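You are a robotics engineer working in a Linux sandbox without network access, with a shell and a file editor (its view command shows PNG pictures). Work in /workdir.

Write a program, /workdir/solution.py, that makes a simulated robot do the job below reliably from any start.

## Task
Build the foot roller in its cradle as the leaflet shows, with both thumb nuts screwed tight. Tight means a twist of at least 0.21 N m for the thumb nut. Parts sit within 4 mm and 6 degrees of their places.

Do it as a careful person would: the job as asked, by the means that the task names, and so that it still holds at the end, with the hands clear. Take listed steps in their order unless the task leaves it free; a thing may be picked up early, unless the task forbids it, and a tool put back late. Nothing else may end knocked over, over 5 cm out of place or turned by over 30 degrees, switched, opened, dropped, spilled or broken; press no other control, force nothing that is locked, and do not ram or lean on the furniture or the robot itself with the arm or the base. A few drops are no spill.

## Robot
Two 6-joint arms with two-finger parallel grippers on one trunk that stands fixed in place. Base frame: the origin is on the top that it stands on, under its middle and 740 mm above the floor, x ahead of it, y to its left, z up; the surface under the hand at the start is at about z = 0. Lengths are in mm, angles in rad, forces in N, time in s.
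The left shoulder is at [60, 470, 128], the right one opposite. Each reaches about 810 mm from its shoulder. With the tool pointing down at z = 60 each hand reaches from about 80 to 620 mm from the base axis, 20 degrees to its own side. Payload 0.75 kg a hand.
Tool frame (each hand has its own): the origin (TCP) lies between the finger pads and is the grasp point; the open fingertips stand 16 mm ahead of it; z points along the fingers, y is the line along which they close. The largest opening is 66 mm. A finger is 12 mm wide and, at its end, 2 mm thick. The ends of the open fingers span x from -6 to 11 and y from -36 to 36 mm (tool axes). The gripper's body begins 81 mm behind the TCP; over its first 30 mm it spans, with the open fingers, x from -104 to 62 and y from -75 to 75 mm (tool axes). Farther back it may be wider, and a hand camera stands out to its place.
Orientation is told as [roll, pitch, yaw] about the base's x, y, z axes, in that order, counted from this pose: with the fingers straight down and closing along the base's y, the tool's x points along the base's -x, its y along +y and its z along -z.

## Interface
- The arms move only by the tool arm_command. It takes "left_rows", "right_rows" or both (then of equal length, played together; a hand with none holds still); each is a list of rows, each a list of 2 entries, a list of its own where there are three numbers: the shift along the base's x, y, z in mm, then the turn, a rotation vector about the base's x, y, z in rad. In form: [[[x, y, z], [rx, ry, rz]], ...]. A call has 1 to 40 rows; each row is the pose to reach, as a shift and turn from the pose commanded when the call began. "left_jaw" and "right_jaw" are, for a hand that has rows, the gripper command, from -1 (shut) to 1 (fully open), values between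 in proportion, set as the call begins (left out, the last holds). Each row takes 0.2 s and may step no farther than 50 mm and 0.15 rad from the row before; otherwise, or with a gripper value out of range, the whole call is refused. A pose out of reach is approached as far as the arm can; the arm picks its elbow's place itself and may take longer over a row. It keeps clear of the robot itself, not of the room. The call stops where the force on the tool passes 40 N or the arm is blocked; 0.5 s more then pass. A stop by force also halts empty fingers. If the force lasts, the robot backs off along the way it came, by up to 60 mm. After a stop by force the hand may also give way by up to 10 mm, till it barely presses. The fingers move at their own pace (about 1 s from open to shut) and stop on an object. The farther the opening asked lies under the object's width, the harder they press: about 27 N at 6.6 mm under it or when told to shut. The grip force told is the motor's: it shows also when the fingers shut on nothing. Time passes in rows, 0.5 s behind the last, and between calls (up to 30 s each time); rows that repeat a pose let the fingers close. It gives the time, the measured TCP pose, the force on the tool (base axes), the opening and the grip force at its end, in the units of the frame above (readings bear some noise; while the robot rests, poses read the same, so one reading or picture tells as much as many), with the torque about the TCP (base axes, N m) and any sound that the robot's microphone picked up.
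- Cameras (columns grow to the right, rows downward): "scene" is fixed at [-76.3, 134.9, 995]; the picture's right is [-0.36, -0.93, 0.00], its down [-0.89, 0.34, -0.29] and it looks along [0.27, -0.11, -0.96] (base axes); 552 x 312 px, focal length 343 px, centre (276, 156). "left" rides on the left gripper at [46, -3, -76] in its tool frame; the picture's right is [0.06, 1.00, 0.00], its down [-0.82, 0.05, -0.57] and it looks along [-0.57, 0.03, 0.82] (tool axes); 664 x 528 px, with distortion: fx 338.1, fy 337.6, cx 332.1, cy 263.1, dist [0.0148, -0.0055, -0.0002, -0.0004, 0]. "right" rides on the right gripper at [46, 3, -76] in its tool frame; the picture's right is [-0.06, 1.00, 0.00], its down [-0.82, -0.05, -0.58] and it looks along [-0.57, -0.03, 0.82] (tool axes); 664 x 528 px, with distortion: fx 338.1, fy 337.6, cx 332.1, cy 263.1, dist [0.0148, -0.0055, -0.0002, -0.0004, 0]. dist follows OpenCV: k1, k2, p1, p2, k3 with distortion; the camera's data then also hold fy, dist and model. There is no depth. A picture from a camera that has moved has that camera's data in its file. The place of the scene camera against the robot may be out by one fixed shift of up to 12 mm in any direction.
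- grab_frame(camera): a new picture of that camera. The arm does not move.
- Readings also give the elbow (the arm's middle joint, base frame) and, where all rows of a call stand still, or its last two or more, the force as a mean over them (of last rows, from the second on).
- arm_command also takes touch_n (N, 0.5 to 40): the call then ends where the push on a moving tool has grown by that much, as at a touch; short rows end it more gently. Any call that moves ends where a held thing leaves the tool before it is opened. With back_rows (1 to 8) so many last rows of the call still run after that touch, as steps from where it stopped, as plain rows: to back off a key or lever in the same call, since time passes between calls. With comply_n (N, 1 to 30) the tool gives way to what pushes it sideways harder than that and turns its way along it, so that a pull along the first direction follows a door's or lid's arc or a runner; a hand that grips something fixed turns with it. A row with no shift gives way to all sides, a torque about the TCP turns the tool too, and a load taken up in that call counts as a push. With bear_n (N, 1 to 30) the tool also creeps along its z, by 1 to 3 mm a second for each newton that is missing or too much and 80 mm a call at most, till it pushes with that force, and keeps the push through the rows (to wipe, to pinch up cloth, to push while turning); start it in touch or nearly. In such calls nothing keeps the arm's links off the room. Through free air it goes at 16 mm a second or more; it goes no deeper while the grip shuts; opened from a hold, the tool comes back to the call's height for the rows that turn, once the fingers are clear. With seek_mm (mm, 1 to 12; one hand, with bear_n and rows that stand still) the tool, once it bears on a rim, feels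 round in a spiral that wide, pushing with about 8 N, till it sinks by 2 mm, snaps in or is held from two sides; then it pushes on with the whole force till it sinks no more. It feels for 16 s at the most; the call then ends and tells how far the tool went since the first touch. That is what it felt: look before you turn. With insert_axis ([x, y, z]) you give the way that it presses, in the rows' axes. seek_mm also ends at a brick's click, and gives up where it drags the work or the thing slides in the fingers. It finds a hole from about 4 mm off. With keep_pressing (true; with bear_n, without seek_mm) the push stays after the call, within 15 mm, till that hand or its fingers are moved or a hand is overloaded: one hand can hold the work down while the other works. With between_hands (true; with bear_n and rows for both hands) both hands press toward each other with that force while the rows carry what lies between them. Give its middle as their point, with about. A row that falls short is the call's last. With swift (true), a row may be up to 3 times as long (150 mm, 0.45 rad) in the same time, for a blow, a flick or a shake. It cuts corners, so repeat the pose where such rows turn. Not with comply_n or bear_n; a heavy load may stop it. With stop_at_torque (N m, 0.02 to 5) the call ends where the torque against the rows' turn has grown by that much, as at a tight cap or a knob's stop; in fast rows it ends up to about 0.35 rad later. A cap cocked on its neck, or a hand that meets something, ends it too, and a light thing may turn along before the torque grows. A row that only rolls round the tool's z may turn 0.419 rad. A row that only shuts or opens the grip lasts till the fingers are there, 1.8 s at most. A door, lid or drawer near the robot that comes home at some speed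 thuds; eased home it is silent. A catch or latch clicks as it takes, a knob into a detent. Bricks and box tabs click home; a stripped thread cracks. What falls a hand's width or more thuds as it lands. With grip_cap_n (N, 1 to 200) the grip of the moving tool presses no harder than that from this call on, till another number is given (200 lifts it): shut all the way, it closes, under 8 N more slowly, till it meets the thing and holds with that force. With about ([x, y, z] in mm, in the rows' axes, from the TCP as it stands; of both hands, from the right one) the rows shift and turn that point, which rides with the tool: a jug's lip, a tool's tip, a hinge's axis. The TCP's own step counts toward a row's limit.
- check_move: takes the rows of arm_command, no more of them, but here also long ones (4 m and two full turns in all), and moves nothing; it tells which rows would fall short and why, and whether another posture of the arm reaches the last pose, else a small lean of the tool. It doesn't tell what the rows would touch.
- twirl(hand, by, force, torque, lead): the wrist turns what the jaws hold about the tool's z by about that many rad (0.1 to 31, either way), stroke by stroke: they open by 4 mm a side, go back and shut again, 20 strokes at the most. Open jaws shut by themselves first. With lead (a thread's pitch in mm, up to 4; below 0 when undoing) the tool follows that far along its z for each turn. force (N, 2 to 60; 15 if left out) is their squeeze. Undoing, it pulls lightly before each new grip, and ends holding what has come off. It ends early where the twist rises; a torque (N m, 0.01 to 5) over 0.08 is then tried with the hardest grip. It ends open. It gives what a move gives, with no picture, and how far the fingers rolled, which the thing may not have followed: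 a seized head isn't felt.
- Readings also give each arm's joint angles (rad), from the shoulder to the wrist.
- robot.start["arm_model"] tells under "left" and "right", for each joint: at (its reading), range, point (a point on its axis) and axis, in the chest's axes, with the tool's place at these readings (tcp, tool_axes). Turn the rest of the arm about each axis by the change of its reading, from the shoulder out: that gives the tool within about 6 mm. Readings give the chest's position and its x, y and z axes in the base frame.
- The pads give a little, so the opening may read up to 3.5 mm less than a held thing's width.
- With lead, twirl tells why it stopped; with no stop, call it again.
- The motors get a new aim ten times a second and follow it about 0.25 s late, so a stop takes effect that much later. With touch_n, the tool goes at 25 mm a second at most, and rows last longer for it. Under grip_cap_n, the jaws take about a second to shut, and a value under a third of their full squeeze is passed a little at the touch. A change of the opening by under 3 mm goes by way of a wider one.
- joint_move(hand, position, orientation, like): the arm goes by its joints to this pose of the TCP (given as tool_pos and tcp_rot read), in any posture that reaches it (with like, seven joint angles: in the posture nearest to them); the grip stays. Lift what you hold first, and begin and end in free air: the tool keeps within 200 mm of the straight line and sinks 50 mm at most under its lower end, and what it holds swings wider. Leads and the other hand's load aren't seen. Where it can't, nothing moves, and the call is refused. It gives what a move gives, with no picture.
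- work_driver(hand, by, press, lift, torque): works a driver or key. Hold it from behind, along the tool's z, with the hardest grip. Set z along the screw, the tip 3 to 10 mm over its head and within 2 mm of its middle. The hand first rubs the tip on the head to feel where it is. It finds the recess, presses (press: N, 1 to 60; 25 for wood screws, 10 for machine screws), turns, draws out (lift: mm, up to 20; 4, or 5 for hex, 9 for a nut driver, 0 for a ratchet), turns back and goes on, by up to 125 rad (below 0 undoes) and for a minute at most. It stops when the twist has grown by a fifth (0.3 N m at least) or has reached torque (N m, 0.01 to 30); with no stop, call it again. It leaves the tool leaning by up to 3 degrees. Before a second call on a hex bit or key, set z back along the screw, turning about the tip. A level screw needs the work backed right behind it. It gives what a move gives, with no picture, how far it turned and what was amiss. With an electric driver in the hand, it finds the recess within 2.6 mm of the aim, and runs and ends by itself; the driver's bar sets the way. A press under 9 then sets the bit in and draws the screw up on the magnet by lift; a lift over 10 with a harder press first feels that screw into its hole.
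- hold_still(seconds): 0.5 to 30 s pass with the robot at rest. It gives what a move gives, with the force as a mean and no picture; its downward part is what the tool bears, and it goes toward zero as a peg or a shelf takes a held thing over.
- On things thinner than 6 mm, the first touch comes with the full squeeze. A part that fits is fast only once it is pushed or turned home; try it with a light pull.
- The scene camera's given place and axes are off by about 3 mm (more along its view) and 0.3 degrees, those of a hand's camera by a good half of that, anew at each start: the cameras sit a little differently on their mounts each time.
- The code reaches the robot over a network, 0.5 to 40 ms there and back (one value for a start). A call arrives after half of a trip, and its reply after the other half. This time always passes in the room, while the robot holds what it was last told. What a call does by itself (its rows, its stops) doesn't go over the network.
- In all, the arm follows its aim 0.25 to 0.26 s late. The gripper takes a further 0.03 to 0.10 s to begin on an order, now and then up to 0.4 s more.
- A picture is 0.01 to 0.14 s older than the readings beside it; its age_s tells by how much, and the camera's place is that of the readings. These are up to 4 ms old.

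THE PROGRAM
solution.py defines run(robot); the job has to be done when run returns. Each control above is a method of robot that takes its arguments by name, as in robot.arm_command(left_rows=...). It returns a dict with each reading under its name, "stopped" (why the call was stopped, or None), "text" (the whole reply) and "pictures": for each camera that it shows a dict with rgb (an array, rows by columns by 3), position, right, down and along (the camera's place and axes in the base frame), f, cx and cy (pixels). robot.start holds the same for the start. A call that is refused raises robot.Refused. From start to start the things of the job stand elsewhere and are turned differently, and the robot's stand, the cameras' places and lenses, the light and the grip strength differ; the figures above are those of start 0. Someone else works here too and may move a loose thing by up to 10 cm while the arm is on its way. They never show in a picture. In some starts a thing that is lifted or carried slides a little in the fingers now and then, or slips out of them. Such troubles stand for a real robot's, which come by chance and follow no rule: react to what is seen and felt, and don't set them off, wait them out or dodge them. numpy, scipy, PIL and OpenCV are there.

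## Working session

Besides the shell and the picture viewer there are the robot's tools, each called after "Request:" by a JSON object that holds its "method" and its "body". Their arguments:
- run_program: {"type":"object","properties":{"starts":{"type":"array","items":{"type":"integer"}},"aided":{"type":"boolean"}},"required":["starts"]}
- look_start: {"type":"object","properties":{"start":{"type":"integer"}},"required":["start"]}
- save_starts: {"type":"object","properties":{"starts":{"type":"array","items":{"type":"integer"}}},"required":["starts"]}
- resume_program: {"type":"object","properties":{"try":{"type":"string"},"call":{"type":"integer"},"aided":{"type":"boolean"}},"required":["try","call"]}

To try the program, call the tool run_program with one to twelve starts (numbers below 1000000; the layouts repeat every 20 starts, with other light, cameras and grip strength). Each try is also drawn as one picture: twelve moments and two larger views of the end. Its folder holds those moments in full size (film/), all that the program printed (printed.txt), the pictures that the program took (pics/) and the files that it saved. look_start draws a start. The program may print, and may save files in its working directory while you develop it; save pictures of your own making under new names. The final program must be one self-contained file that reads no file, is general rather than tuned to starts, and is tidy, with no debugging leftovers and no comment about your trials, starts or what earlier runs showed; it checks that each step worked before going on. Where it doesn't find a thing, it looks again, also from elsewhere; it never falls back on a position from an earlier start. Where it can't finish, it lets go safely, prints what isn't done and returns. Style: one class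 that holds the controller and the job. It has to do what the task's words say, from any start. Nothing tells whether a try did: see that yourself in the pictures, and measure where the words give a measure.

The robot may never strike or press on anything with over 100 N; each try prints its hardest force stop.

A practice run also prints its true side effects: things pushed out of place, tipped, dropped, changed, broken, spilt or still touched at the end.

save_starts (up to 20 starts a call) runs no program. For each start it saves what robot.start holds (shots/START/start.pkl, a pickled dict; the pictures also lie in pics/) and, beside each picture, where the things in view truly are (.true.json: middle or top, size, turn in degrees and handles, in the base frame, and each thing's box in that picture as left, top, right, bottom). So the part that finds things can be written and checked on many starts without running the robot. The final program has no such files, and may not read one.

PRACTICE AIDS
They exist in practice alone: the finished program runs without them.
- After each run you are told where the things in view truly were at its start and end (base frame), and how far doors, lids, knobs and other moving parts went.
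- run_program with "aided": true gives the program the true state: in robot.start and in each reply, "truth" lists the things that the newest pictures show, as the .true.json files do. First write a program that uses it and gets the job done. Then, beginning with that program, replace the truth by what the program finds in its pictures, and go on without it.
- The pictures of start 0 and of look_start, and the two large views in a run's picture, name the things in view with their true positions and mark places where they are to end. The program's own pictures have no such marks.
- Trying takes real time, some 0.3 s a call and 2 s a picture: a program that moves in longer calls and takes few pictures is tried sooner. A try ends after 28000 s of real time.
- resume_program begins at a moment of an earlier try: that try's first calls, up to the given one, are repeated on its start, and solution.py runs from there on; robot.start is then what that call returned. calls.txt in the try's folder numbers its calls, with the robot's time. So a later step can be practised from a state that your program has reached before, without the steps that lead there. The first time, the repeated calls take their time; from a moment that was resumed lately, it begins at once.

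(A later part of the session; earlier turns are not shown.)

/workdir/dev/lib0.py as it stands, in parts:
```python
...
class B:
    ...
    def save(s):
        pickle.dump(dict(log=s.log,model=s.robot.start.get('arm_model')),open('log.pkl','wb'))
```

View /workdir/dev/ends026.png

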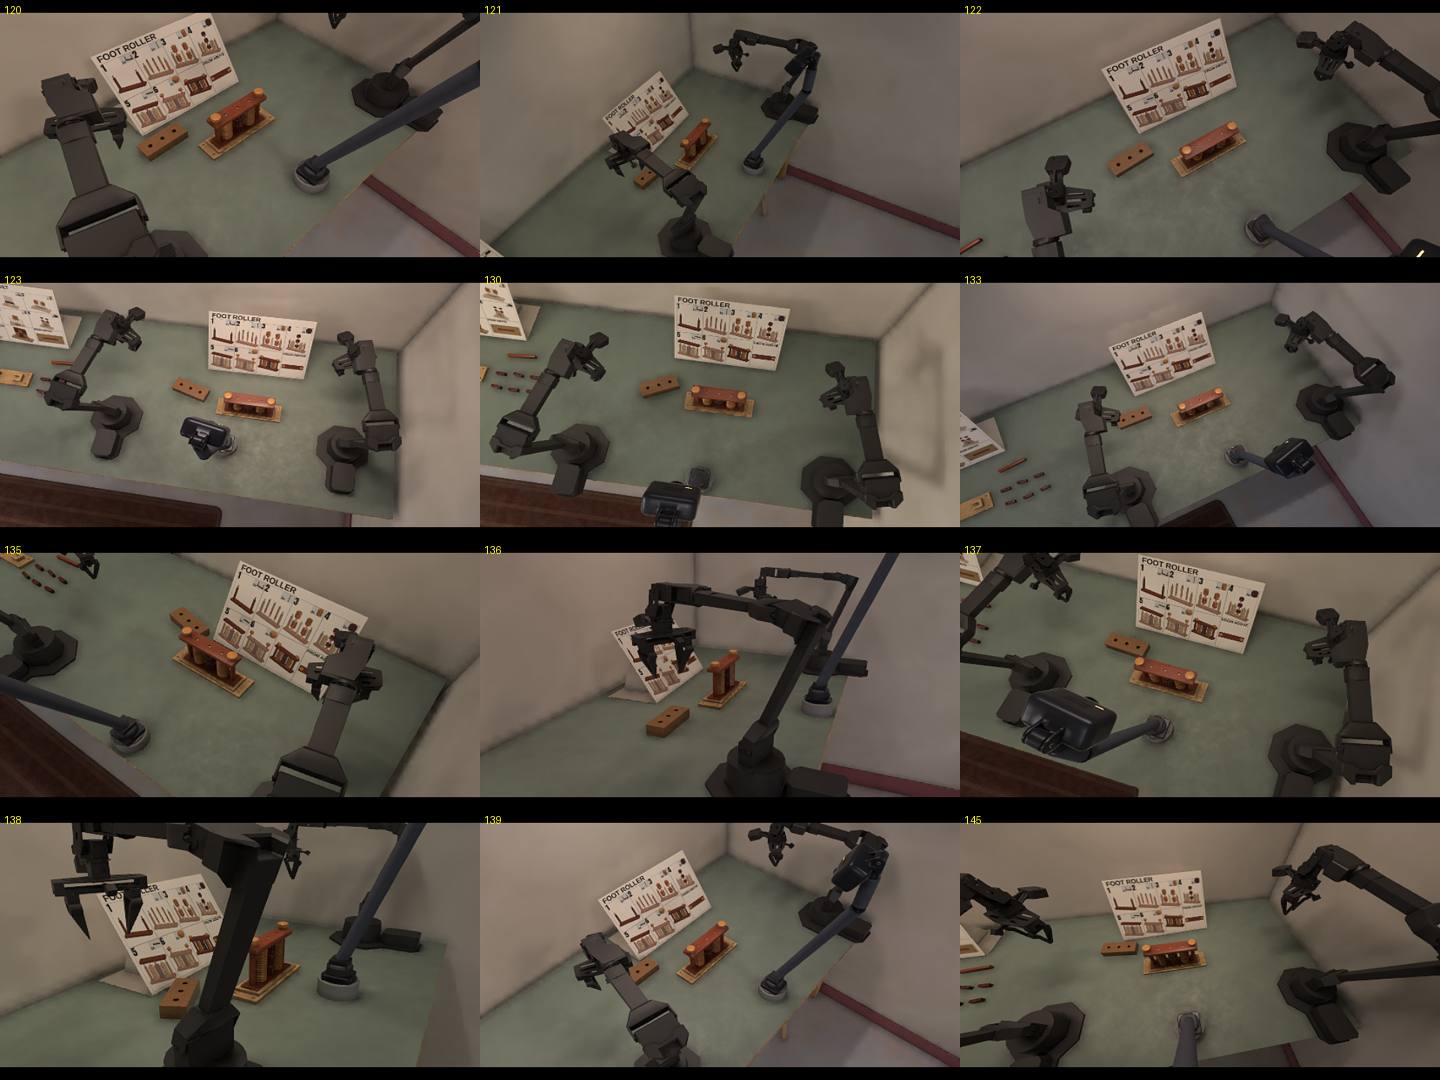

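View /workdir/dev/last026.png

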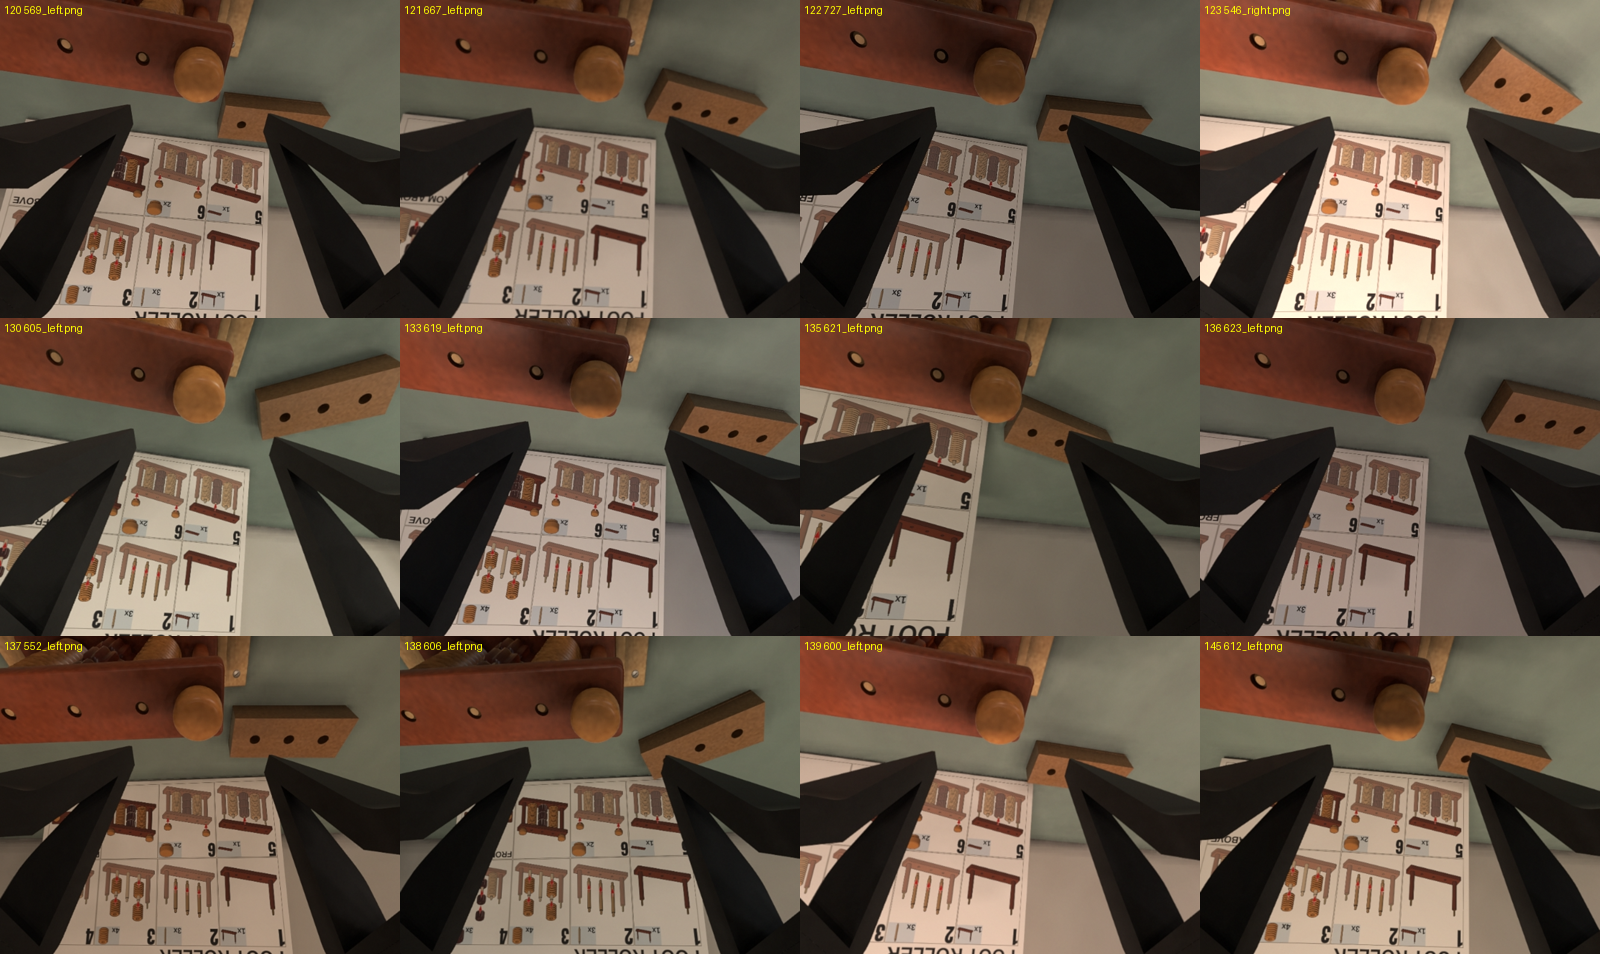

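Request:
{"method": "run_program", "body": {"starts": [124,126,127,128,129,131,132,134,141,142,146,153]}}

```text
start 124: the program ran to its end; ended at 803 s after 520 calls; force stops 0; side effects: none; picture: runs/027_start124/film.png
truly, at the start (base frame, mm): upper cheek middle [381.0, -119.0, 7.0], turned -78.0 degrees; axle middle [386.0, 376.0, 69.0], turned -122.0 degrees; axle middle [362.0, 338.0, 69.0], turned -122.0 degrees; axle middle [338.0, 300.0, 69.0], turned -122.0 degrees; ribbed roller middle [235.0, 419.0, 25.0], turned -30.0 degrees; ribbed roller middle [90.0, 265.0, 25.0], turned 173.0 degrees; ribbed roller middle [191.0, 186.0, 25.0], turned -171.0 degrees; ribbed roller middle [513.0, 395.0, 25.0], turned -74.0 degrees; fluted bead middle [201.0, 6.0, 16.0], turned -19.0 degrees; fluted bead middle [288.0, -208.0, 16.0], turned -118.0 degrees; fluted bead middle [254.0, -139.0, 16.0], turned 162.0 degrees; thumb nut middle [121.0, 130.0, 11.0], turned 9.0 degrees; thumb nut middle [286.0, -360.0, 11.0], turned -106.0 degrees; roller frame middle [280.0, 30.0, 81.0], turned -90.0 degrees; roller leaflet middle [541.0, -50.0, 133.0], turned -90.0 degrees; axle holder middle [362.0, 338.0, 18.0], turned -122.0 degrees
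truly, at the end (base frame, mm): upper cheek middle [281.0, 30.0, 133.0], turned -90.0 degrees; axle middle [280.0, 30.0, 76.0], turned 102.0 degrees; axle middle [280.0, 76.0, 76.0], turned 173.0 degrees; ribbed roller middle [280.0, 77.0, 100.0], turned -109.0 degrees; ribbed roller middle [280.0, -15.0, 51.0], turned 163.0 degrees; ribbed roller middle [280.0, 76.0, 51.0], turned -154.0 degrees; fluted bead middle [279.0, 30.0, 42.0], turned 42.0 degrees; fluted bead middle [280.0, 30.0, 75.0], turned -73.0 degrees; thumb nut middle [280.0, 113.0, 150.0], turned -37.0 degrees; thumb nut middle [280.0, -53.0, 150.0], turned -68.0 degrees; axle holder middle [356.0, 341.0, 18.0], turned -121.0 degrees; roller frame middle [280.0, 30.0, 81.0], turned -90.0 degrees
The foot roller is built and both thumb nuts are tight.

start 126: the program ran to its end; ended at 870 s after 575 calls; force stops 0; side effects: none; picture: runs/027_start126/film.png
truly, at the start (base frame, mm): upper cheek middle [437.0, -430.0, 7.0], turned 31.0 degrees; axle middle [404.0, 297.0, 69.0], turned -80.0 degrees; axle middle [412.0, 253.0, 69.0], turned -80.0 degrees; axle middle [421.0, 208.0, 69.0], turned -80.0 degrees; ribbed roller middle [174.0, 101.0, 25.0], turned 146.0 degrees; ribbed roller middle [409.0, 128.0, 25.0], turned -162.0 degrees; ribbed roller middle [526.0, 343.0, 25.0], turned -106.0 degrees; ribbed roller middle [249.0, 281.0, 25.0], turned 26.0 degrees; fluted bead middle [443.0, -6.0, 16.0], turned -25.0 degrees; fluted bead middle [207.0, -401.0, 16.0], turned 133.0 degrees; fluted bead middle [433.0, -224.0, 16.0], turned 35.0 degrees; thumb nut middle [58.0, -110.0, 11.0], turned -136.0 degrees; thumb nut middle [314.0, -283.0, 11.0], turned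 -10.0 degrees; large dark block middle [347.0, 805.0, 10.0], turned -100.0 degrees; roller frame middle [330.0, -20.0, 81.0], turned -90.0 degrees; roller leaflet middle [603.0, -117.0, 133.0], turned -96.0 degrees
truly, at the end (base frame, mm): upper cheek middle [330.0, -19.0, 133.0], turned 90.0 degrees; axle middle [330.0, -19.0, 76.0], turned -124.0 degrees; axle middle [330.0, 27.0, 76.0], turned -137.0 degrees; ribbed roller middle [331.0, 26.0, 100.0], turned 111.0 degrees; ribbed roller middle [331.0, 26.0, 51.0], turned 151.0 degrees; ribbed roller middle [329.0, -65.0, 51.0], turned -7.0 degrees; fluted bead middle [330.0, -20.0, 42.0], turned 91.0 degrees; thumb nut middle [330.0, 63.0, 150.0], turned -166.0 degrees; thumb nut middle [330.0, -103.0, 150.0], turned -155.0 degrees; axle holder middle [405.0, 258.0, 18.0], turned -79.0 degrees; roller leaflet middle [603.0, -117.0, 133.0], turned -96.0 degrees; roller frame middle [330.0, -20.0, 81.0], turned -90.0 degrees
The foot roller is built and both thumb nuts are tight.

start 127: the program ran to its end; ended at 806 s after 530 calls; force stops 0; side effects: none; picture: runs/027_start127/film.png
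truly, at the start (base frame, mm): upper cheek middle [393.0, -199.0, 7.0], turned -109.0 degrees; axle middle [371.0, 323.0, 69.0], turned -113.0 degrees; axle middle [353.0, 281.0, 69.0], turned -113.0 degrees; axle middle [336.0, 240.0, 69.0], turned -113.0 degrees; ribbed roller middle [175.0, 109.0, 25.0], turned -89.0 degrees; ribbed roller middle [463.0, 320.0, 25.0], turned 133.0 degrees; ribbed roller middle [230.0, 299.0, 25.0], turned 120.0 degrees; ribbed roller middle [398.0, 70.0, 25.0], turned -129.0 degrees; fluted bead middle [292.0, -166.0, 16.0], turned -89.0 degrees; fluted bead middle [187.0, -235.0, 16.0], turned 63.0 degrees; fluted bead middle [262.0, -369.0, 16.0], turned 79.0 degrees; thumb nut middle [174.0, -356.0, 11.0], turned 81.0 degrees; thumb nut middle [187.0, -134.0, 11.0], turned 51.0 degrees; roller frame middle [280.0, 30.0, 81.0], turned -90.0 degrees; axle holder middle [353.0, 281.0, 18.0], turned -113.0 degrees; roller leaflet middle [566.0, 16.0, 133.0], turned -88.0 degrees
truly, at the end (base frame, mm): upper cheek middle [279.0, 31.0, 133.0], turned -90.0 degrees; axle middle [279.0, 76.0, 76.0], turned 176.0 degrees; axle middle [279.0, 30.0, 76.0], turned -102.0 degrees; ribbed roller middle [278.0, -16.0, 100.0], turned -78.0 degrees; ribbed roller middle [279.0, 76.0, 100.0], turned 53.0 degrees; ribbed roller middle [279.0, -16.0, 51.0], turned 75.0 degrees; ribbed roller middle [279.0, 76.0, 51.0], turned -174.0 degrees; fluted bead middle [278.0, 30.0, 42.0], turned -54.0 degrees; fluted bead middle [278.0, 30.0, 75.0], turned 63.0 degrees; fluted bead middle [279.0, 30.0, 108.0], turned 104.0 degrees; thumb nut middle [280.0, 113.0, 150.0], turned 85.0 degrees; thumb nut middle [280.0, -53.0, 150.0], turned 31.0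 degrees; axle holder middle [346.0, 287.0, 18.0], turned -113.0 degrees; roller frame middle [280.0, 30.0, 81.0], turned -90.0 degrees
The foot roller is built and both thumb nuts are tight.

start 128: the program ran to its end; ended at 792 s after 532 calls; force stops 0; side effects: none; picture: runs/027_start128/film.png
truly, at the start (base frame, mm): upper cheek middle [382.0, -230.0, 7.0], turned 90.0 degrees; axle middle [387.0, 352.0, 69.0], turned -94.0 degrees; axle middle [384.0, 307.0, 69.0], turned -94.0 degrees; axle middle [381.0, 262.0, 69.0], turned -94.0 degrees; ribbed roller middle [375.0, 116.0, 25.0], turned 174.0 degrees; ribbed roller middle [256.0, 220.0, 25.0], turned -54.0 degrees; ribbed roller middle [263.0, 396.0, 25.0], turned 166.0 degrees; ribbed roller middle [102.0, 91.0, 25.0], turned -87.0 degrees; fluted bead middle [389.0, -26.0, 16.0], turned -9.0 degrees; fluted bead middle [217.0, -192.0, 16.0], turned 65.0 degrees; fluted bead middle [272.0, -324.0, 16.0], turned -108.0 degrees; thumb nut middle [499.0, -306.0, 11.0], turned -106.0 degrees; thumb nut middle [155.0, -295.0, 11.0], turned 177.0 degrees; roller frame middle [280.0, 30.0, 81.0], turned -90.0 degrees; axle holder middle [384.0, 307.0, 18.0], turned -94.0 degrees; roller leaflet middle [567.0, 52.0, 133.0], turned -87.0 degrees
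truly, at the end (base frame, mm): upper cheek middle [280.0, 31.0, 133.0], turned 90.0 degrees; axle middle [280.0, 76.0, 76.0], turned -169.0 degrees; axle middle [280.0, 31.0, 76.0], turned -101.0 degrees; ribbed roller middle [279.0, 77.0, 100.0], turned 118.0 degrees; ribbed roller middle [280.0, -14.0, 100.0], turned -102.0 degrees; ribbed roller middle [279.0, 76.0, 51.0], turned 101.0 degrees; ribbed roller middle [280.0, -15.0, 51.0], turned -87.0 degrees; fluted bead middle [281.0, 31.0, 42.0], turned -68.0 degrees; fluted bead middle [280.0, 31.0, 75.0], turned 99.0 degrees; fluted bead middle [280.0, 32.0, 108.0], turned -75.0 degrees; thumb nut middle [280.0, -53.0, 150.0], turned -67.0 degrees; thumb nut middle [280.0, 113.0, 150.0], turned 180.0 degrees; axle holder middle [378.0, 311.0, 18.0], turned -94.0 degrees; roller frame middle [280.0, 30.0, 81.0], turned -90.0 degrees
The foot roller is built and both thumb nuts are tight.

start 129: the program ran to its end; ended at 835 s after 563 calls; force stops 0; side effects: none; picture: runs/027_start129/film.png
truly, at the start (base frame, mm): upper cheek middle [393.0, -276.0, 7.0], turned -89.0 degrees; axle middle [378.0, 306.0, 69.0], turned -100.0 degrees; axle middle [370.0, 262.0, 69.0], turned -100.0 degrees; axle middle [362.0, 218.0, 69.0], turned -100.0 degrees; ribbed roller middle [142.0, 109.0, 25.0], turned 179.0 degrees; ribbed roller middle [257.0, 213.0, 25.0], turned -30.0 degrees; ribbed roller middle [391.0, 121.0, 25.0], turned 141.0 degrees; ribbed roller middle [195.0, 309.0, 25.0], turned -121.0 degrees; fluted bead middle [136.0, 25.0, 16.0], turned 81.0 degrees; fluted bead middle [213.0, -246.0, 16.0], turned -83.0 degrees; fluted bead middle [389.0, -61.0, 16.0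], turned -113.0 degrees; thumb nut middle [14.0, -231.0, 11.0], turned -39.0 degrees; thumb nut middle [200.0, -188.0, 11.0], turned -68.0 degrees; roller frame middle [280.0, 30.0, 81.0], turned -90.0 degrees; roller leaflet middle [569.0, 30.0, 133.0], turned -90.0 degrees; axle holder middle [370.0, 262.0, 18.0], turned -100.0 degrees
truly, at the end (base frame, mm): upper cheek middle [279.0, 31.0, 133.0], turned -90.0 degrees; axle middle [280.0, 77.0, 76.0], turned -170.0 degrees; axle middle [279.0, 31.0, 76.0], turned -101.0 degrees; ribbed roller middle [279.0, -15.0, 51.0], turned 165.0 degrees; ribbed roller middle [281.0, 77.0, 100.0], turned -78.0 degrees; ribbed roller middle [280.0, 76.0, 51.0], turned -168.0 degrees; fluted bead middle [279.0, 31.0, 42.0], turned 68.0 degrees; fluted bead middle [279.0, 31.0, 75.0], turned -54.0 degrees; thumb nut middle [280.0, -53.0, 150.0], turned -69.0 degrees; thumb nut middle [280.0, 113.0, 150.0], turned -121.0 degrees; axle holder middle [362.0, 267.0, 18.0], turned -101.0 degrees; roller frame middle [280.0, 30.0, 81.0], turned -90.0 degrees
The foot roller is built and both thumb nuts are tight.

start 131: the program ran to its end; ended at 852 s after 548 calls; force stops 0; side effects: none; picture: runs/027_start131/film.png
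truly, at the start (base frame, mm): upper cheek middle [390.0, -285.0, 7.0], turned -65.0 degrees; axle middle [415.0, 323.0, 69.0], turned -97.0 degrees; axle middle [410.0, 279.0, 69.0], turned -97.0 degrees; axle middle [405.0, 234.0, 69.0], turned -97.0 degrees; ribbed roller middle [207.0, 447.0, 25.0], turned 59.0 degrees; ribbed roller middle [353.0, -59.0, 25.0], turned 2.0 degrees; ribbed roller middle [423.0, 104.0, 25.0], turned 114.0 degrees; ribbed roller middle [356.0, 147.0, 25.0], turned -110.0 degrees; fluted bead middle [403.0, 42.0, 16.0], turned 5.0 degrees; fluted bead middle [76.0, -202.0, 16.0], turned -33.0 degrees; fluted bead middle [245.0, -304.0, 16.0], turned -65.0 degrees; thumb nut middle [206.0, 139.0, 11.0], turned 170.0 degrees; thumb nut middle [269.0, -198.0, 11.0], turned 53.0 degrees; roller frame middle [280.0, 30.0, 81.0], turned -90.0 degrees; roller leaflet middle [572.0, 42.0, 133.0], turned -89.0 degrees; axle holder middle [410.0, 279.0, 18.0], turned -97.0 degrees
truly, at the end (base frame, mm): upper cheek middle [280.0, 31.0, 133.0], turned -90.0 degrees; axle middle [281.0, 77.0, 76.0], turned -169.0 degrees; axle middle [280.0, 31.0, 76.0], turned -98.0 degrees; ribbed roller middle [280.0, -15.0, 51.0], turned -16.0 degrees; ribbed roller middle [281.0, 77.0, 51.0], turned 77.0 degrees; ribbed roller middle [281.0, 76.0, 100.0], turned 166.0 degrees; fluted bead middle [281.0, 31.0, 42.0], turned -29.0 degrees; fluted bead middle [281.0, 31.0, 75.0], turned -44.0 degrees; fluted bead middle [281.0, 30.0, 108.0], turned -44.0 degrees; thumb nut middle [280.0, 113.0, 150.0], turned -124.0 degrees; thumb nut middle [280.0, -53.0, 150.0], turned -80.0 degrees; axle holder middle [404.0, 283.0, 18.0], turned -97.0 degrees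; roller frame middle [280.0, 30.0, 81.0], turned -90.0 degrees
The foot roller is built and both thumb nuts are tight.

start 132: the program ran to its end; ended at 826 s after 561 calls; force stops 0; side effects: none; picture: runs/027_start132/film.png
truly, at the start (base frame, mm): upper cheek middle [328.0, -381.0, 7.0], turned 170.0 degrees; axle middle [311.0, 197.0, 69.0], turned -86.0 degrees; axle middle [314.0, 152.0, 69.0], turned -86.0 degrees; axle middle [317.0, 107.0, 69.0], turned -86.0 degrees; ribbed roller middle [105.0, -33.0, 25.0], turned 17.0 degrees; ribbed roller middle [122.0, 115.0, 25.0], turned 101.0 degrees; ribbed roller middle [263.0, 354.0, 25.0], turned 178.0 degrees; ribbed roller middle [169.0, 225.0, 25.0], turned -63.0 degrees; fluted bead middle [324.0, -155.0, 16.0], turned -141.0 degrees; fluted bead middle [71.0, -213.0, 16.0], turned 30.0 degrees; fluted bead middle [380.0, -67.0, 16.0], turned 73.0 degrees; thumb nut middle [252.0, -290.0, 11.0], turned 136.0 degrees; thumb nut middle [402.0, -256.0, 11.0], turned 7.0 degrees; axle holder middle [314.0, 152.0, 18.0], turned -86.0 degrees; roller leaflet middle [521.0, -7.0, 133.0], turned -89.0 degrees; roller frame middle [230.0, -20.0, 81.0], turned -90.0 degrees
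truly, at the end (base frame, mm): upper cheek middle [231.0, -20.0, 133.0], turned -90.0 degrees; axle middle [230.0, -66.0, 76.0], turned -119.0 degrees; axle middle [231.0, 26.0, 76.0], turned -124.0 degrees; axle middle [230.0, -20.0, 76.0], turned -102.0 degrees; ribbed roller middle [229.0, -66.0, 51.0], turned 26.0 degrees; ribbed roller middle [231.0, 26.0, 51.0], turned 91.0 degrees; ribbed roller middle [231.0, 26.0, 100.0], turned 124.0 degrees; ribbed roller middle [229.0, -66.0, 100.0], turned -86.0 degrees; fluted bead middle [231.0, -20.0, 75.0], turned -96.0 degrees; fluted bead middle [231.0, -20.0, 42.0], turned 30.0 degrees; fluted bead middle [231.0, -20.0, 108.0], turned 97.0 degrees; thumb nut middle [230.0, -103.0, 150.0], turned 160.0 degrees; thumb nut middle [230.0, 63.0, 150.0], turned -102.0 degrees; axle holder middle [310.0, 159.0, 18.0], turned -86.0 degrees
The foot roller is built and both thumb nuts are tight.

start 134: the program ran to its end; ended at 899 s after 623 calls; force stops 0; side effects: none; picture: runs/027_start134/film.png
truly, at the start (base frame, mm): upper cheek middle [368.0, -283.0, 7.0], turned -77.0 degrees; axle middle [369.0, 241.0, 69.0], turned -85.0 degrees; axle middle [373.0, 197.0, 69.0], turned -85.0 degrees; axle middle [377.0, 152.0, 69.0], turned -85.0 degrees; ribbed roller middle [297.0, 257.0, 25.0], turned 80.0 degrees; ribbed roller middle [303.0, 442.0, 25.0], turned -12.0 degrees; ribbed roller middle [226.0, 261.0, 25.0], turned -155.0 degrees; ribbed roller middle [190.0, 109.0, 25.0], turned 160.0 degrees; fluted bead middle [108.0, -239.0, 16.0], turned -144.0 degrees; fluted bead middle [187.0, -127.0, 16.0], turned -152.0 degrees; fluted bead middle [560.0, -201.0, 16.0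], turned 109.0 degrees; thumb nut middle [278.0, -177.0, 11.0], turned 0.0 degrees; thumb nut middle [368.0, -62.0, 11.0], turned -176.0 degrees; roller frame middle [280.0, 30.0, 81.0], turned -90.0 degrees; axle holder middle [373.0, 197.0, 18.0], turned -85.0 degrees; roller leaflet middle [567.0, 103.0, 133.0], turned -87.0 degrees
truly, at the end (base frame, mm): upper cheek middle [279.0, 30.0, 133.0], turned -90.0 degrees; axle middle [280.0, 76.0, 76.0], turned -140.0 degrees; axle middle [279.0, 30.0, 76.0], turned -102.0 degrees; ribbed roller middle [280.0, 75.0, 100.0], turned 11.0 degrees; ribbed roller middle [280.0, 76.0, 51.0], turned -91.0 degrees; ribbed roller middle [279.0, -17.0, 51.0], turned 167.0 degrees; ribbed roller middle [279.0, -17.0, 100.0], turned 126.0 degrees; fluted bead middle [279.0, 29.0, 75.0], turned 134.0 degrees; fluted bead middle [279.0, 29.0, 42.0], turned -137.0 degrees; fluted bead middle [279.0, 30.0, 108.0], turned -96.0 degrees; thumb nut middle [280.0, -53.0, 150.0], turned 25.0 degrees; thumb nut middle [280.0, 113.0, 150.0], turned -60.0 degrees; axle holder middle [368.0, 200.0, 18.0], turned -85.0 degrees; roller leaflet middle [567.0, 103.0, 133.0], turned -87.0 degrees; roller frame middle [280.0, 30.0, 81.0], turned -90.0 degrees
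The foot roller is built and both thumb nuts are tight.

start 141: the program ran to its end; ended at 839 s after 559 calls; force stops 0; side effects: none; picture: runs/027_start141/film.png
truly, at the start (base frame, mm): upper cheek middle [125.0, -188.0, 7.0], turned -47.0 degrees; axle middle [386.0, 313.0, 69.0], turned -97.0 degrees; axle middle [380.0, 268.0, 69.0], turned -97.0 degrees; axle middle [374.0, 223.0, 69.0], turned -97.0 degrees; ribbed roller middle [147.0, 68.0, 25.0], turned -152.0 degrees; ribbed roller middle [163.0, 336.0, 25.0], turned 127.0 degrees; ribbed roller middle [228.0, 212.0, 25.0], turned 42.0 degrees; ribbed roller middle [352.0, 386.0, 25.0], turned 67.0 degrees; fluted bead middle [336.0, -362.0, 16.0], turned -61.0 degrees; fluted bead middle [530.0, -228.0, 16.0], turned 86.0 degrees; fluted bead middle [267.0, -382.0, 16.0], turned 121.0 degrees; thumb nut middle [411.0, -82.0, 11.0], turned -140.0 degrees; thumb nut middle [395.0, -150.0, 11.0], turned -105.0 degrees; roller frame middle [280.0, 30.0, 81.0], turned -90.0 degrees; axle holder middle [380.0, 268.0, 18.0], turned -97.0 degrees; roller leaflet middle [556.0, 28.0, 133.0], turned -90.0 degrees
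truly, at the end (base frame, mm): upper cheek middle [281.0, 31.0, 133.0], turned -90.0 degrees; axle middle [281.0, 77.0, 76.0], turned -154.0 degrees; axle middle [280.0, 31.0, 76.0], turned -102.0 degrees; ribbed roller middle [280.0, -15.0, 51.0], turned -136.0 degrees; ribbed roller middle [281.0, 76.0, 51.0], turned 95.0 degrees; ribbed roller middle [280.0, -15.0, 100.0], turned -15.0 degrees; ribbed roller middle [281.0, 76.0, 100.0], turned 20.0 degrees; fluted bead middle [281.0, 31.0, 42.0], turned 8.0 degrees; fluted bead middle [281.0, 31.0, 108.0], turned -95.0 degrees; fluted bead middle [281.0, 32.0, 75.0], turned 141.0 degrees; thumb nut middle [280.0, 113.0, 150.0], turned -158.0 degrees; thumb nut middle [280.0, -53.0, 150.0], turned -86.0 degrees; axle holder middle [374.0, 271.0, 18.0], turned -98.0 degrees; roller frame middle [280.0, 30.0, 81.0], turned -90.0 degrees
The foot roller is built and both thumb nuts are tight.

start 142: the program ran to its end; ended at 811 s after 522 calls; force stops 0; side effects: none; picture: runs/027_start142/film.png
truly, at the start (base frame, mm): upper cheek middle [445.0, -357.0, 7.0], turned 74.0 degrees; axle middle [449.0, 269.0, 69.0], turned -88.0 degrees; axle middle [451.0, 224.0, 69.0], turned -88.0 degrees; axle middle [453.0, 179.0, 69.0], turned -88.0 degrees; ribbed roller middle [458.0, 372.0, 25.0], turned 63.0 degrees; ribbed roller middle [184.0, 202.0, 25.0], turned 115.0 degrees; ribbed roller middle [603.0, 248.0, 25.0], turned -69.0 degrees; ribbed roller middle [320.0, 218.0, 25.0], turned 156.0 degrees; fluted bead middle [154.0, -208.0, 16.0], turned -160.0 degrees; fluted bead middle [204.0, -44.0, 16.0], turned -160.0 degrees; fluted bead middle [459.0, -111.0, 16.0],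 turned -150.0 degrees; thumb nut middle [310.0, -334.0, 11.0], turned -123.0 degrees; thumb nut middle [436.0, -8.0, 11.0], turned 126.0 degrees; roller frame middle [330.0, -20.0, 81.0], turned -90.0 degrees; axle holder middle [451.0, 224.0, 18.0], turned -88.0 degrees; roller leaflet middle [615.0, -62.0, 133.0], turned -92.0 degrees
truly, at the end (base frame, mm): upper cheek middle [330.0, -21.0, 133.0], turned 90.0 degrees; axle middle [330.0, -20.0, 76.0], turned -124.0 degrees; axle middle [330.0, 26.0, 76.0], turned -136.0 degrees; ribbed roller middle [330.0, 26.0, 100.0], turned -17.0 degrees; ribbed roller middle [330.0, -67.0, 51.0], turned -125.0 degrees; ribbed roller middle [330.0, 26.0, 51.0], turned 105.0 degrees; fluted bead middle [331.0, -20.0, 42.0], turned -107.0 degrees; thumb nut middle [330.0, 63.0, 150.0], turned 52.0 degrees; axle holder middle [444.0, 227.0, 18.0], turned -85.0 degrees; roller frame middle [330.0, -20.0, 81.0], turned -90.0 degrees
The foot roller is built and both thumb nuts are tight.

start 146: the program ran to its end; ended at 808 s after 560 calls; force stops 0; side effects: none; picture: runs/027_start146/film.png
truly, at the start (base frame, mm): upper cheek middle [437.0, -431.0, 7.0], turned 31.0 degrees; axle middle [404.0, 297.0, 69.0], turned -80.0 degrees; axle middle [413.0, 252.0, 69.0], turned -80.0 degrees; axle middle [421.0, 208.0, 69.0], turned -80.0 degrees; ribbed roller middle [174.0, 101.0, 25.0], turned 146.0 degrees; ribbed roller middle [409.0, 127.0, 25.0], turned -162.0 degrees; ribbed roller middle [526.0, 343.0, 25.0], turned -106.0 degrees; ribbed roller middle [249.0, 281.0, 25.0], turned 26.0 degrees; fluted bead middle [443.0, -7.0, 16.0], turned -25.0 degrees; fluted bead middle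 [207.0, -401.0, 16.0], turned 133.0 degrees; fluted bead middle [433.0, -224.0, 16.0], turned 35.0 degrees; thumb nut middle [58.0, -110.0, 11.0], turned -136.0 degrees; thumb nut middle [314.0, -283.0, 11.0], turned -10.0 degrees; roller frame middle [330.0, -20.0, 81.0], turned -90.0 degrees; axle holder middle [413.0, 253.0, 18.0], turned -80.0 degrees; roller leaflet middle [603.0, -117.0, 133.0], turned -96.0 degrees
truly, at the end (base frame, mm): upper cheek middle [331.0, -19.0, 133.0], turned 90.0 degrees; axle middle [330.0, -20.0, 76.0], turned -112.0 degrees; axle middle [330.0, 26.0, 76.0], turned -132.0 degrees; ribbed roller middle [329.0, -66.0, 51.0], turned 163.0 degrees; ribbed roller middle [331.0, 26.0, 100.0], turned 152.0 degrees; ribbed roller middle [330.0, 26.0, 51.0], turned -17.0 degrees; fluted bead middle [331.0, -20.0, 75.0], turned -160.0 degrees; fluted bead middle [331.0, -19.0, 42.0], turned 91.0 degrees; thumb nut middle [330.0, 63.0, 150.0], turned 86.0 degrees; thumb nut middle [330.0, -103.0, 150.0], turned 26.0 degrees; axle holder middle [405.0, 255.0, 18.0], turned -79.0 degrees; roller leaflet middle [603.0, -117.0, 133.0], turned -96.0 degrees; roller frame middle [330.0, -20.0, 81.0], turned -90.0 degrees
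The foot roller is built and both thumb nuts are tight.

start 153: the program ran to its end; ended at 910 s after 601 calls; force stops 0; side effects: none; picture: runs/027_start153/film.png
truly, at the start (base frame, mm): upper cheek middle [554.0, -265.0, 7.0], turned 175.0 degrees; axle middle [380.0, 359.0, 69.0], turned -91.0 degrees; axle middle [379.0, 314.0, 69.0], turned -91.0 degrees; axle middle [378.0, 269.0, 69.0], turned -91.0 degrees; ribbed roller middle [353.0, 83.0, 25.0], turned 78.0 degrees; ribbed roller middle [395.0, 146.0, 25.0], turned -95.0 degrees; ribbed roller middle [90.0, 195.0, 25.0], turned 31.0 degrees; ribbed roller middle [258.0, 256.0, 25.0], turned -100.0 degrees; fluted bead middle [196.0, -321.0, 16.0], turned 82.0 degrees; fluted bead middle [354.0, -177.0, 16.0], turned 164.0 degrees; fluted bead middle [386.0, -317.0, 16.0], turned 48.0 degrees; thumb nut middle [154.0, -106.0, 11.0], turned 11.0 degrees; thumb nut middle [202.0, -23.0, 11.0], turned 173.0 degrees; roller frame middle [280.0, 30.0, 81.0], turned -90.0 degrees; axle holder middle [379.0, 314.0, 18.0], turned -91.0 degrees; roller leaflet middle [573.0, 59.0, 133.0], turned -90.0 degrees
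truly, at the end (base frame, mm): upper cheek middle [280.0, 31.0, 133.0], turned -90.0 degrees; axle middle [280.0, 77.0, 76.0], turned -169.0 degrees; axle middle [280.0, 31.0, 76.0], turned -101.0 degrees; ribbed roller middle [280.0, 77.0, 100.0], turned -12.0 degrees; ribbed roller middle [280.0, -14.0, 51.0], turned -95.0 degrees; ribbed roller middle [280.0, 77.0, 51.0], turned -143.0 degrees; fluted bead middle [280.0, 32.0, 108.0], turned 26.0 degrees; fluted bead middle [279.0, 31.0, 42.0], turned -150.0 degrees; fluted bead middle [280.0, 32.0, 75.0], turned 116.0 degrees; thumb nut middle [280.0, -53.0, 150.0], turned -2.0 degrees; thumb nut middle [280.0, 113.0, 150.0], turned -136.0 degrees; axle holder middle [370.0, 318.0, 18.0], turned -92.0 degrees; roller frame middle [280.0, 30.0, 81.0], turned -90.0 degrees
The foot roller is built and both thumb nuts are tight.
```

```bash
cd /workdir; python3 - <<'E'
import glob, os
from PIL import Image, ImageDraw
ds=sorted(glob.glob('runs/027_*'))
W,H=512,320
M=Image.new('RGB',(W*3,H*4))
for i,d in enumerate(ds):
    f=sorted(glob.glob(d+'/film/*.png'))[-1]
    im=Image.open(f).convert('RGB')
    im=im.resize((W,H)); ImageDraw.Draw(im).text((4,4),d[-3:],fill=(255,255,0))
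    M.paste(im,((i%3)*W,(i//3)*H))
M.save('dev/ends027.png')
E
ls runs/027_start142/pics | grep png | tail -22 | tr '\n' ' '; echo; grep -n -i -E "trial|start [0-9]|debug|todo|earlier run|open\(|pickle|truth" solution.py | head; grep -n "print(" solution.py; grep -n "^class \|^def " solution.py
```

```text
285_right.png 292_right.png 305_right.png 307_right.png 309_right.png 317_right.png 338_right.png 340_right.png 342_right.png 349_right.png 364_right.png 366_right.png 368_right.png 374_right.png 444_right.png 446_right.png 448_right.png 457_right.png 468_left.png 470_left.png 478_left.png 569_left.png 
2000:            print("The foot roller is built and both thumb nuts are tight.")
2003:            print(f"Not done ({trouble}). Still to be fitted: {left}.")
2008:            print(f"The hands could not be drawn back ({trouble}).")
126:def unit(v):
130:def rot(vector):
134:def pose(position=(0, 0, 0), axes=np.eye(3)):
140:def flat_pose(x, y, yaw=0.0, z=0.0):
144:def apply(T, points):
148:def shifted(T, shift):
152:def nudged(T, step, pivot=None):
159:def gap(A, B):
164:def paced(corners, step):
176:def wrap(angle, period=2 * np.pi):
180:def heading(v):
184:def tilt(T):
188:def lies(T):
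193:def tool_axes(yaw, lean=0.0):
200:def link_poses(shoulder, q):
210:def forward(shoulder, q):
214:def jacobian(shoulder, q, point):
220:def stretch(shoulder, T):
224:def inverse(shoulder, T):
236:def sag(q):
244:def next_try(misses, catch, doubt):
258:def project(view, camera, points):
270:def sample(image, pixels):
278:def blank(mask, view, camera, points, margin=0):
293:def finger_hulls(opening):
304:def make_view(picture, tool=None, opening=None):
324:def unlikeness(colours, colour):
328:def likeness(view, name, width=0.17):
339:def top_down(view, image, height):
344:def best_matches(maps, pattern, size, yaws=(0.0,), count=1, apart=25.0):
364:def in_box(x, y, half, grow=0.0):
368:def slab_pattern(half):
372:def patch_pattern(half):
379:def frame_pattern(x, y):
384:def disc_pattern(kind):
393:def leaflet_pattern(x, y):
401:def edge_points(places, tangents, outward, name):
405:def line_edge(a, b, outward, name, step=5.0):
412:def spokes(count):
417:def hole_edge(centre, radius, name, count=14):
422:def behind(eye, places, rod):
434:def unhidden(eye, edges, rods):
440:def turned_outline(eye, kind):
467:def slab_outline(eye, half, top, name, foot=0.0, step=6.0):
480:def moved_outline(outline, eye, shift):
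486:def cheek_outline(eye):
493:def part_outline(kind):
497:def stocked_axle_outline(eye):
502:def held_axle_outline(eye):
510:def holder_outline(eye):
514:def leaflet_outline(_):
522:def part_rods(kind, T, margin=1.0):
532:def frame_outline(eye, built=()):
550:def find_edges(view, pixels, normals, colours, reach):
571:def match_edges(view, outline, body, reach, rods):
588:def fit_outline(views, outline, guess, spread, reaches, rods=(), pivot=None, axes=np.eye(3),
628:def balls_along(a, b, radius):
634:def balls_over(corner, side_a, side_b, step):
641:def slab_balls(half, top):
645:def placed_balls(T, balls):
649:def part_balls(kind):
658:def frame_balls():
666:def leaflet_balls():
673:def mast_balls():
678:def wall_balls():
684:def hand_boxes(opening):
697:def part_boxes(kind):
702:def clearance(boxes, T, balls):
712:def lowest(boxes, T):
717:def underside(kind, T):
724:def middle(part):
728:def resting(kind, pitch):
734:def rests(kind):
749:def slab_corners(T, half, top):
754:def part_corners(part):
758:def grip_on(kind, yaw, lean):
765:def grip_poses(kind, at, lean):
778:def ways_to_grip(part, spot):
798:def by_ends(grip):
802:def grip_width(kind, grip):
806:def jaw_gap(kind, grip):
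810:def centred(in_tool, kind):
821:class FootRollerBuilder:
2011:def run(robot):
```

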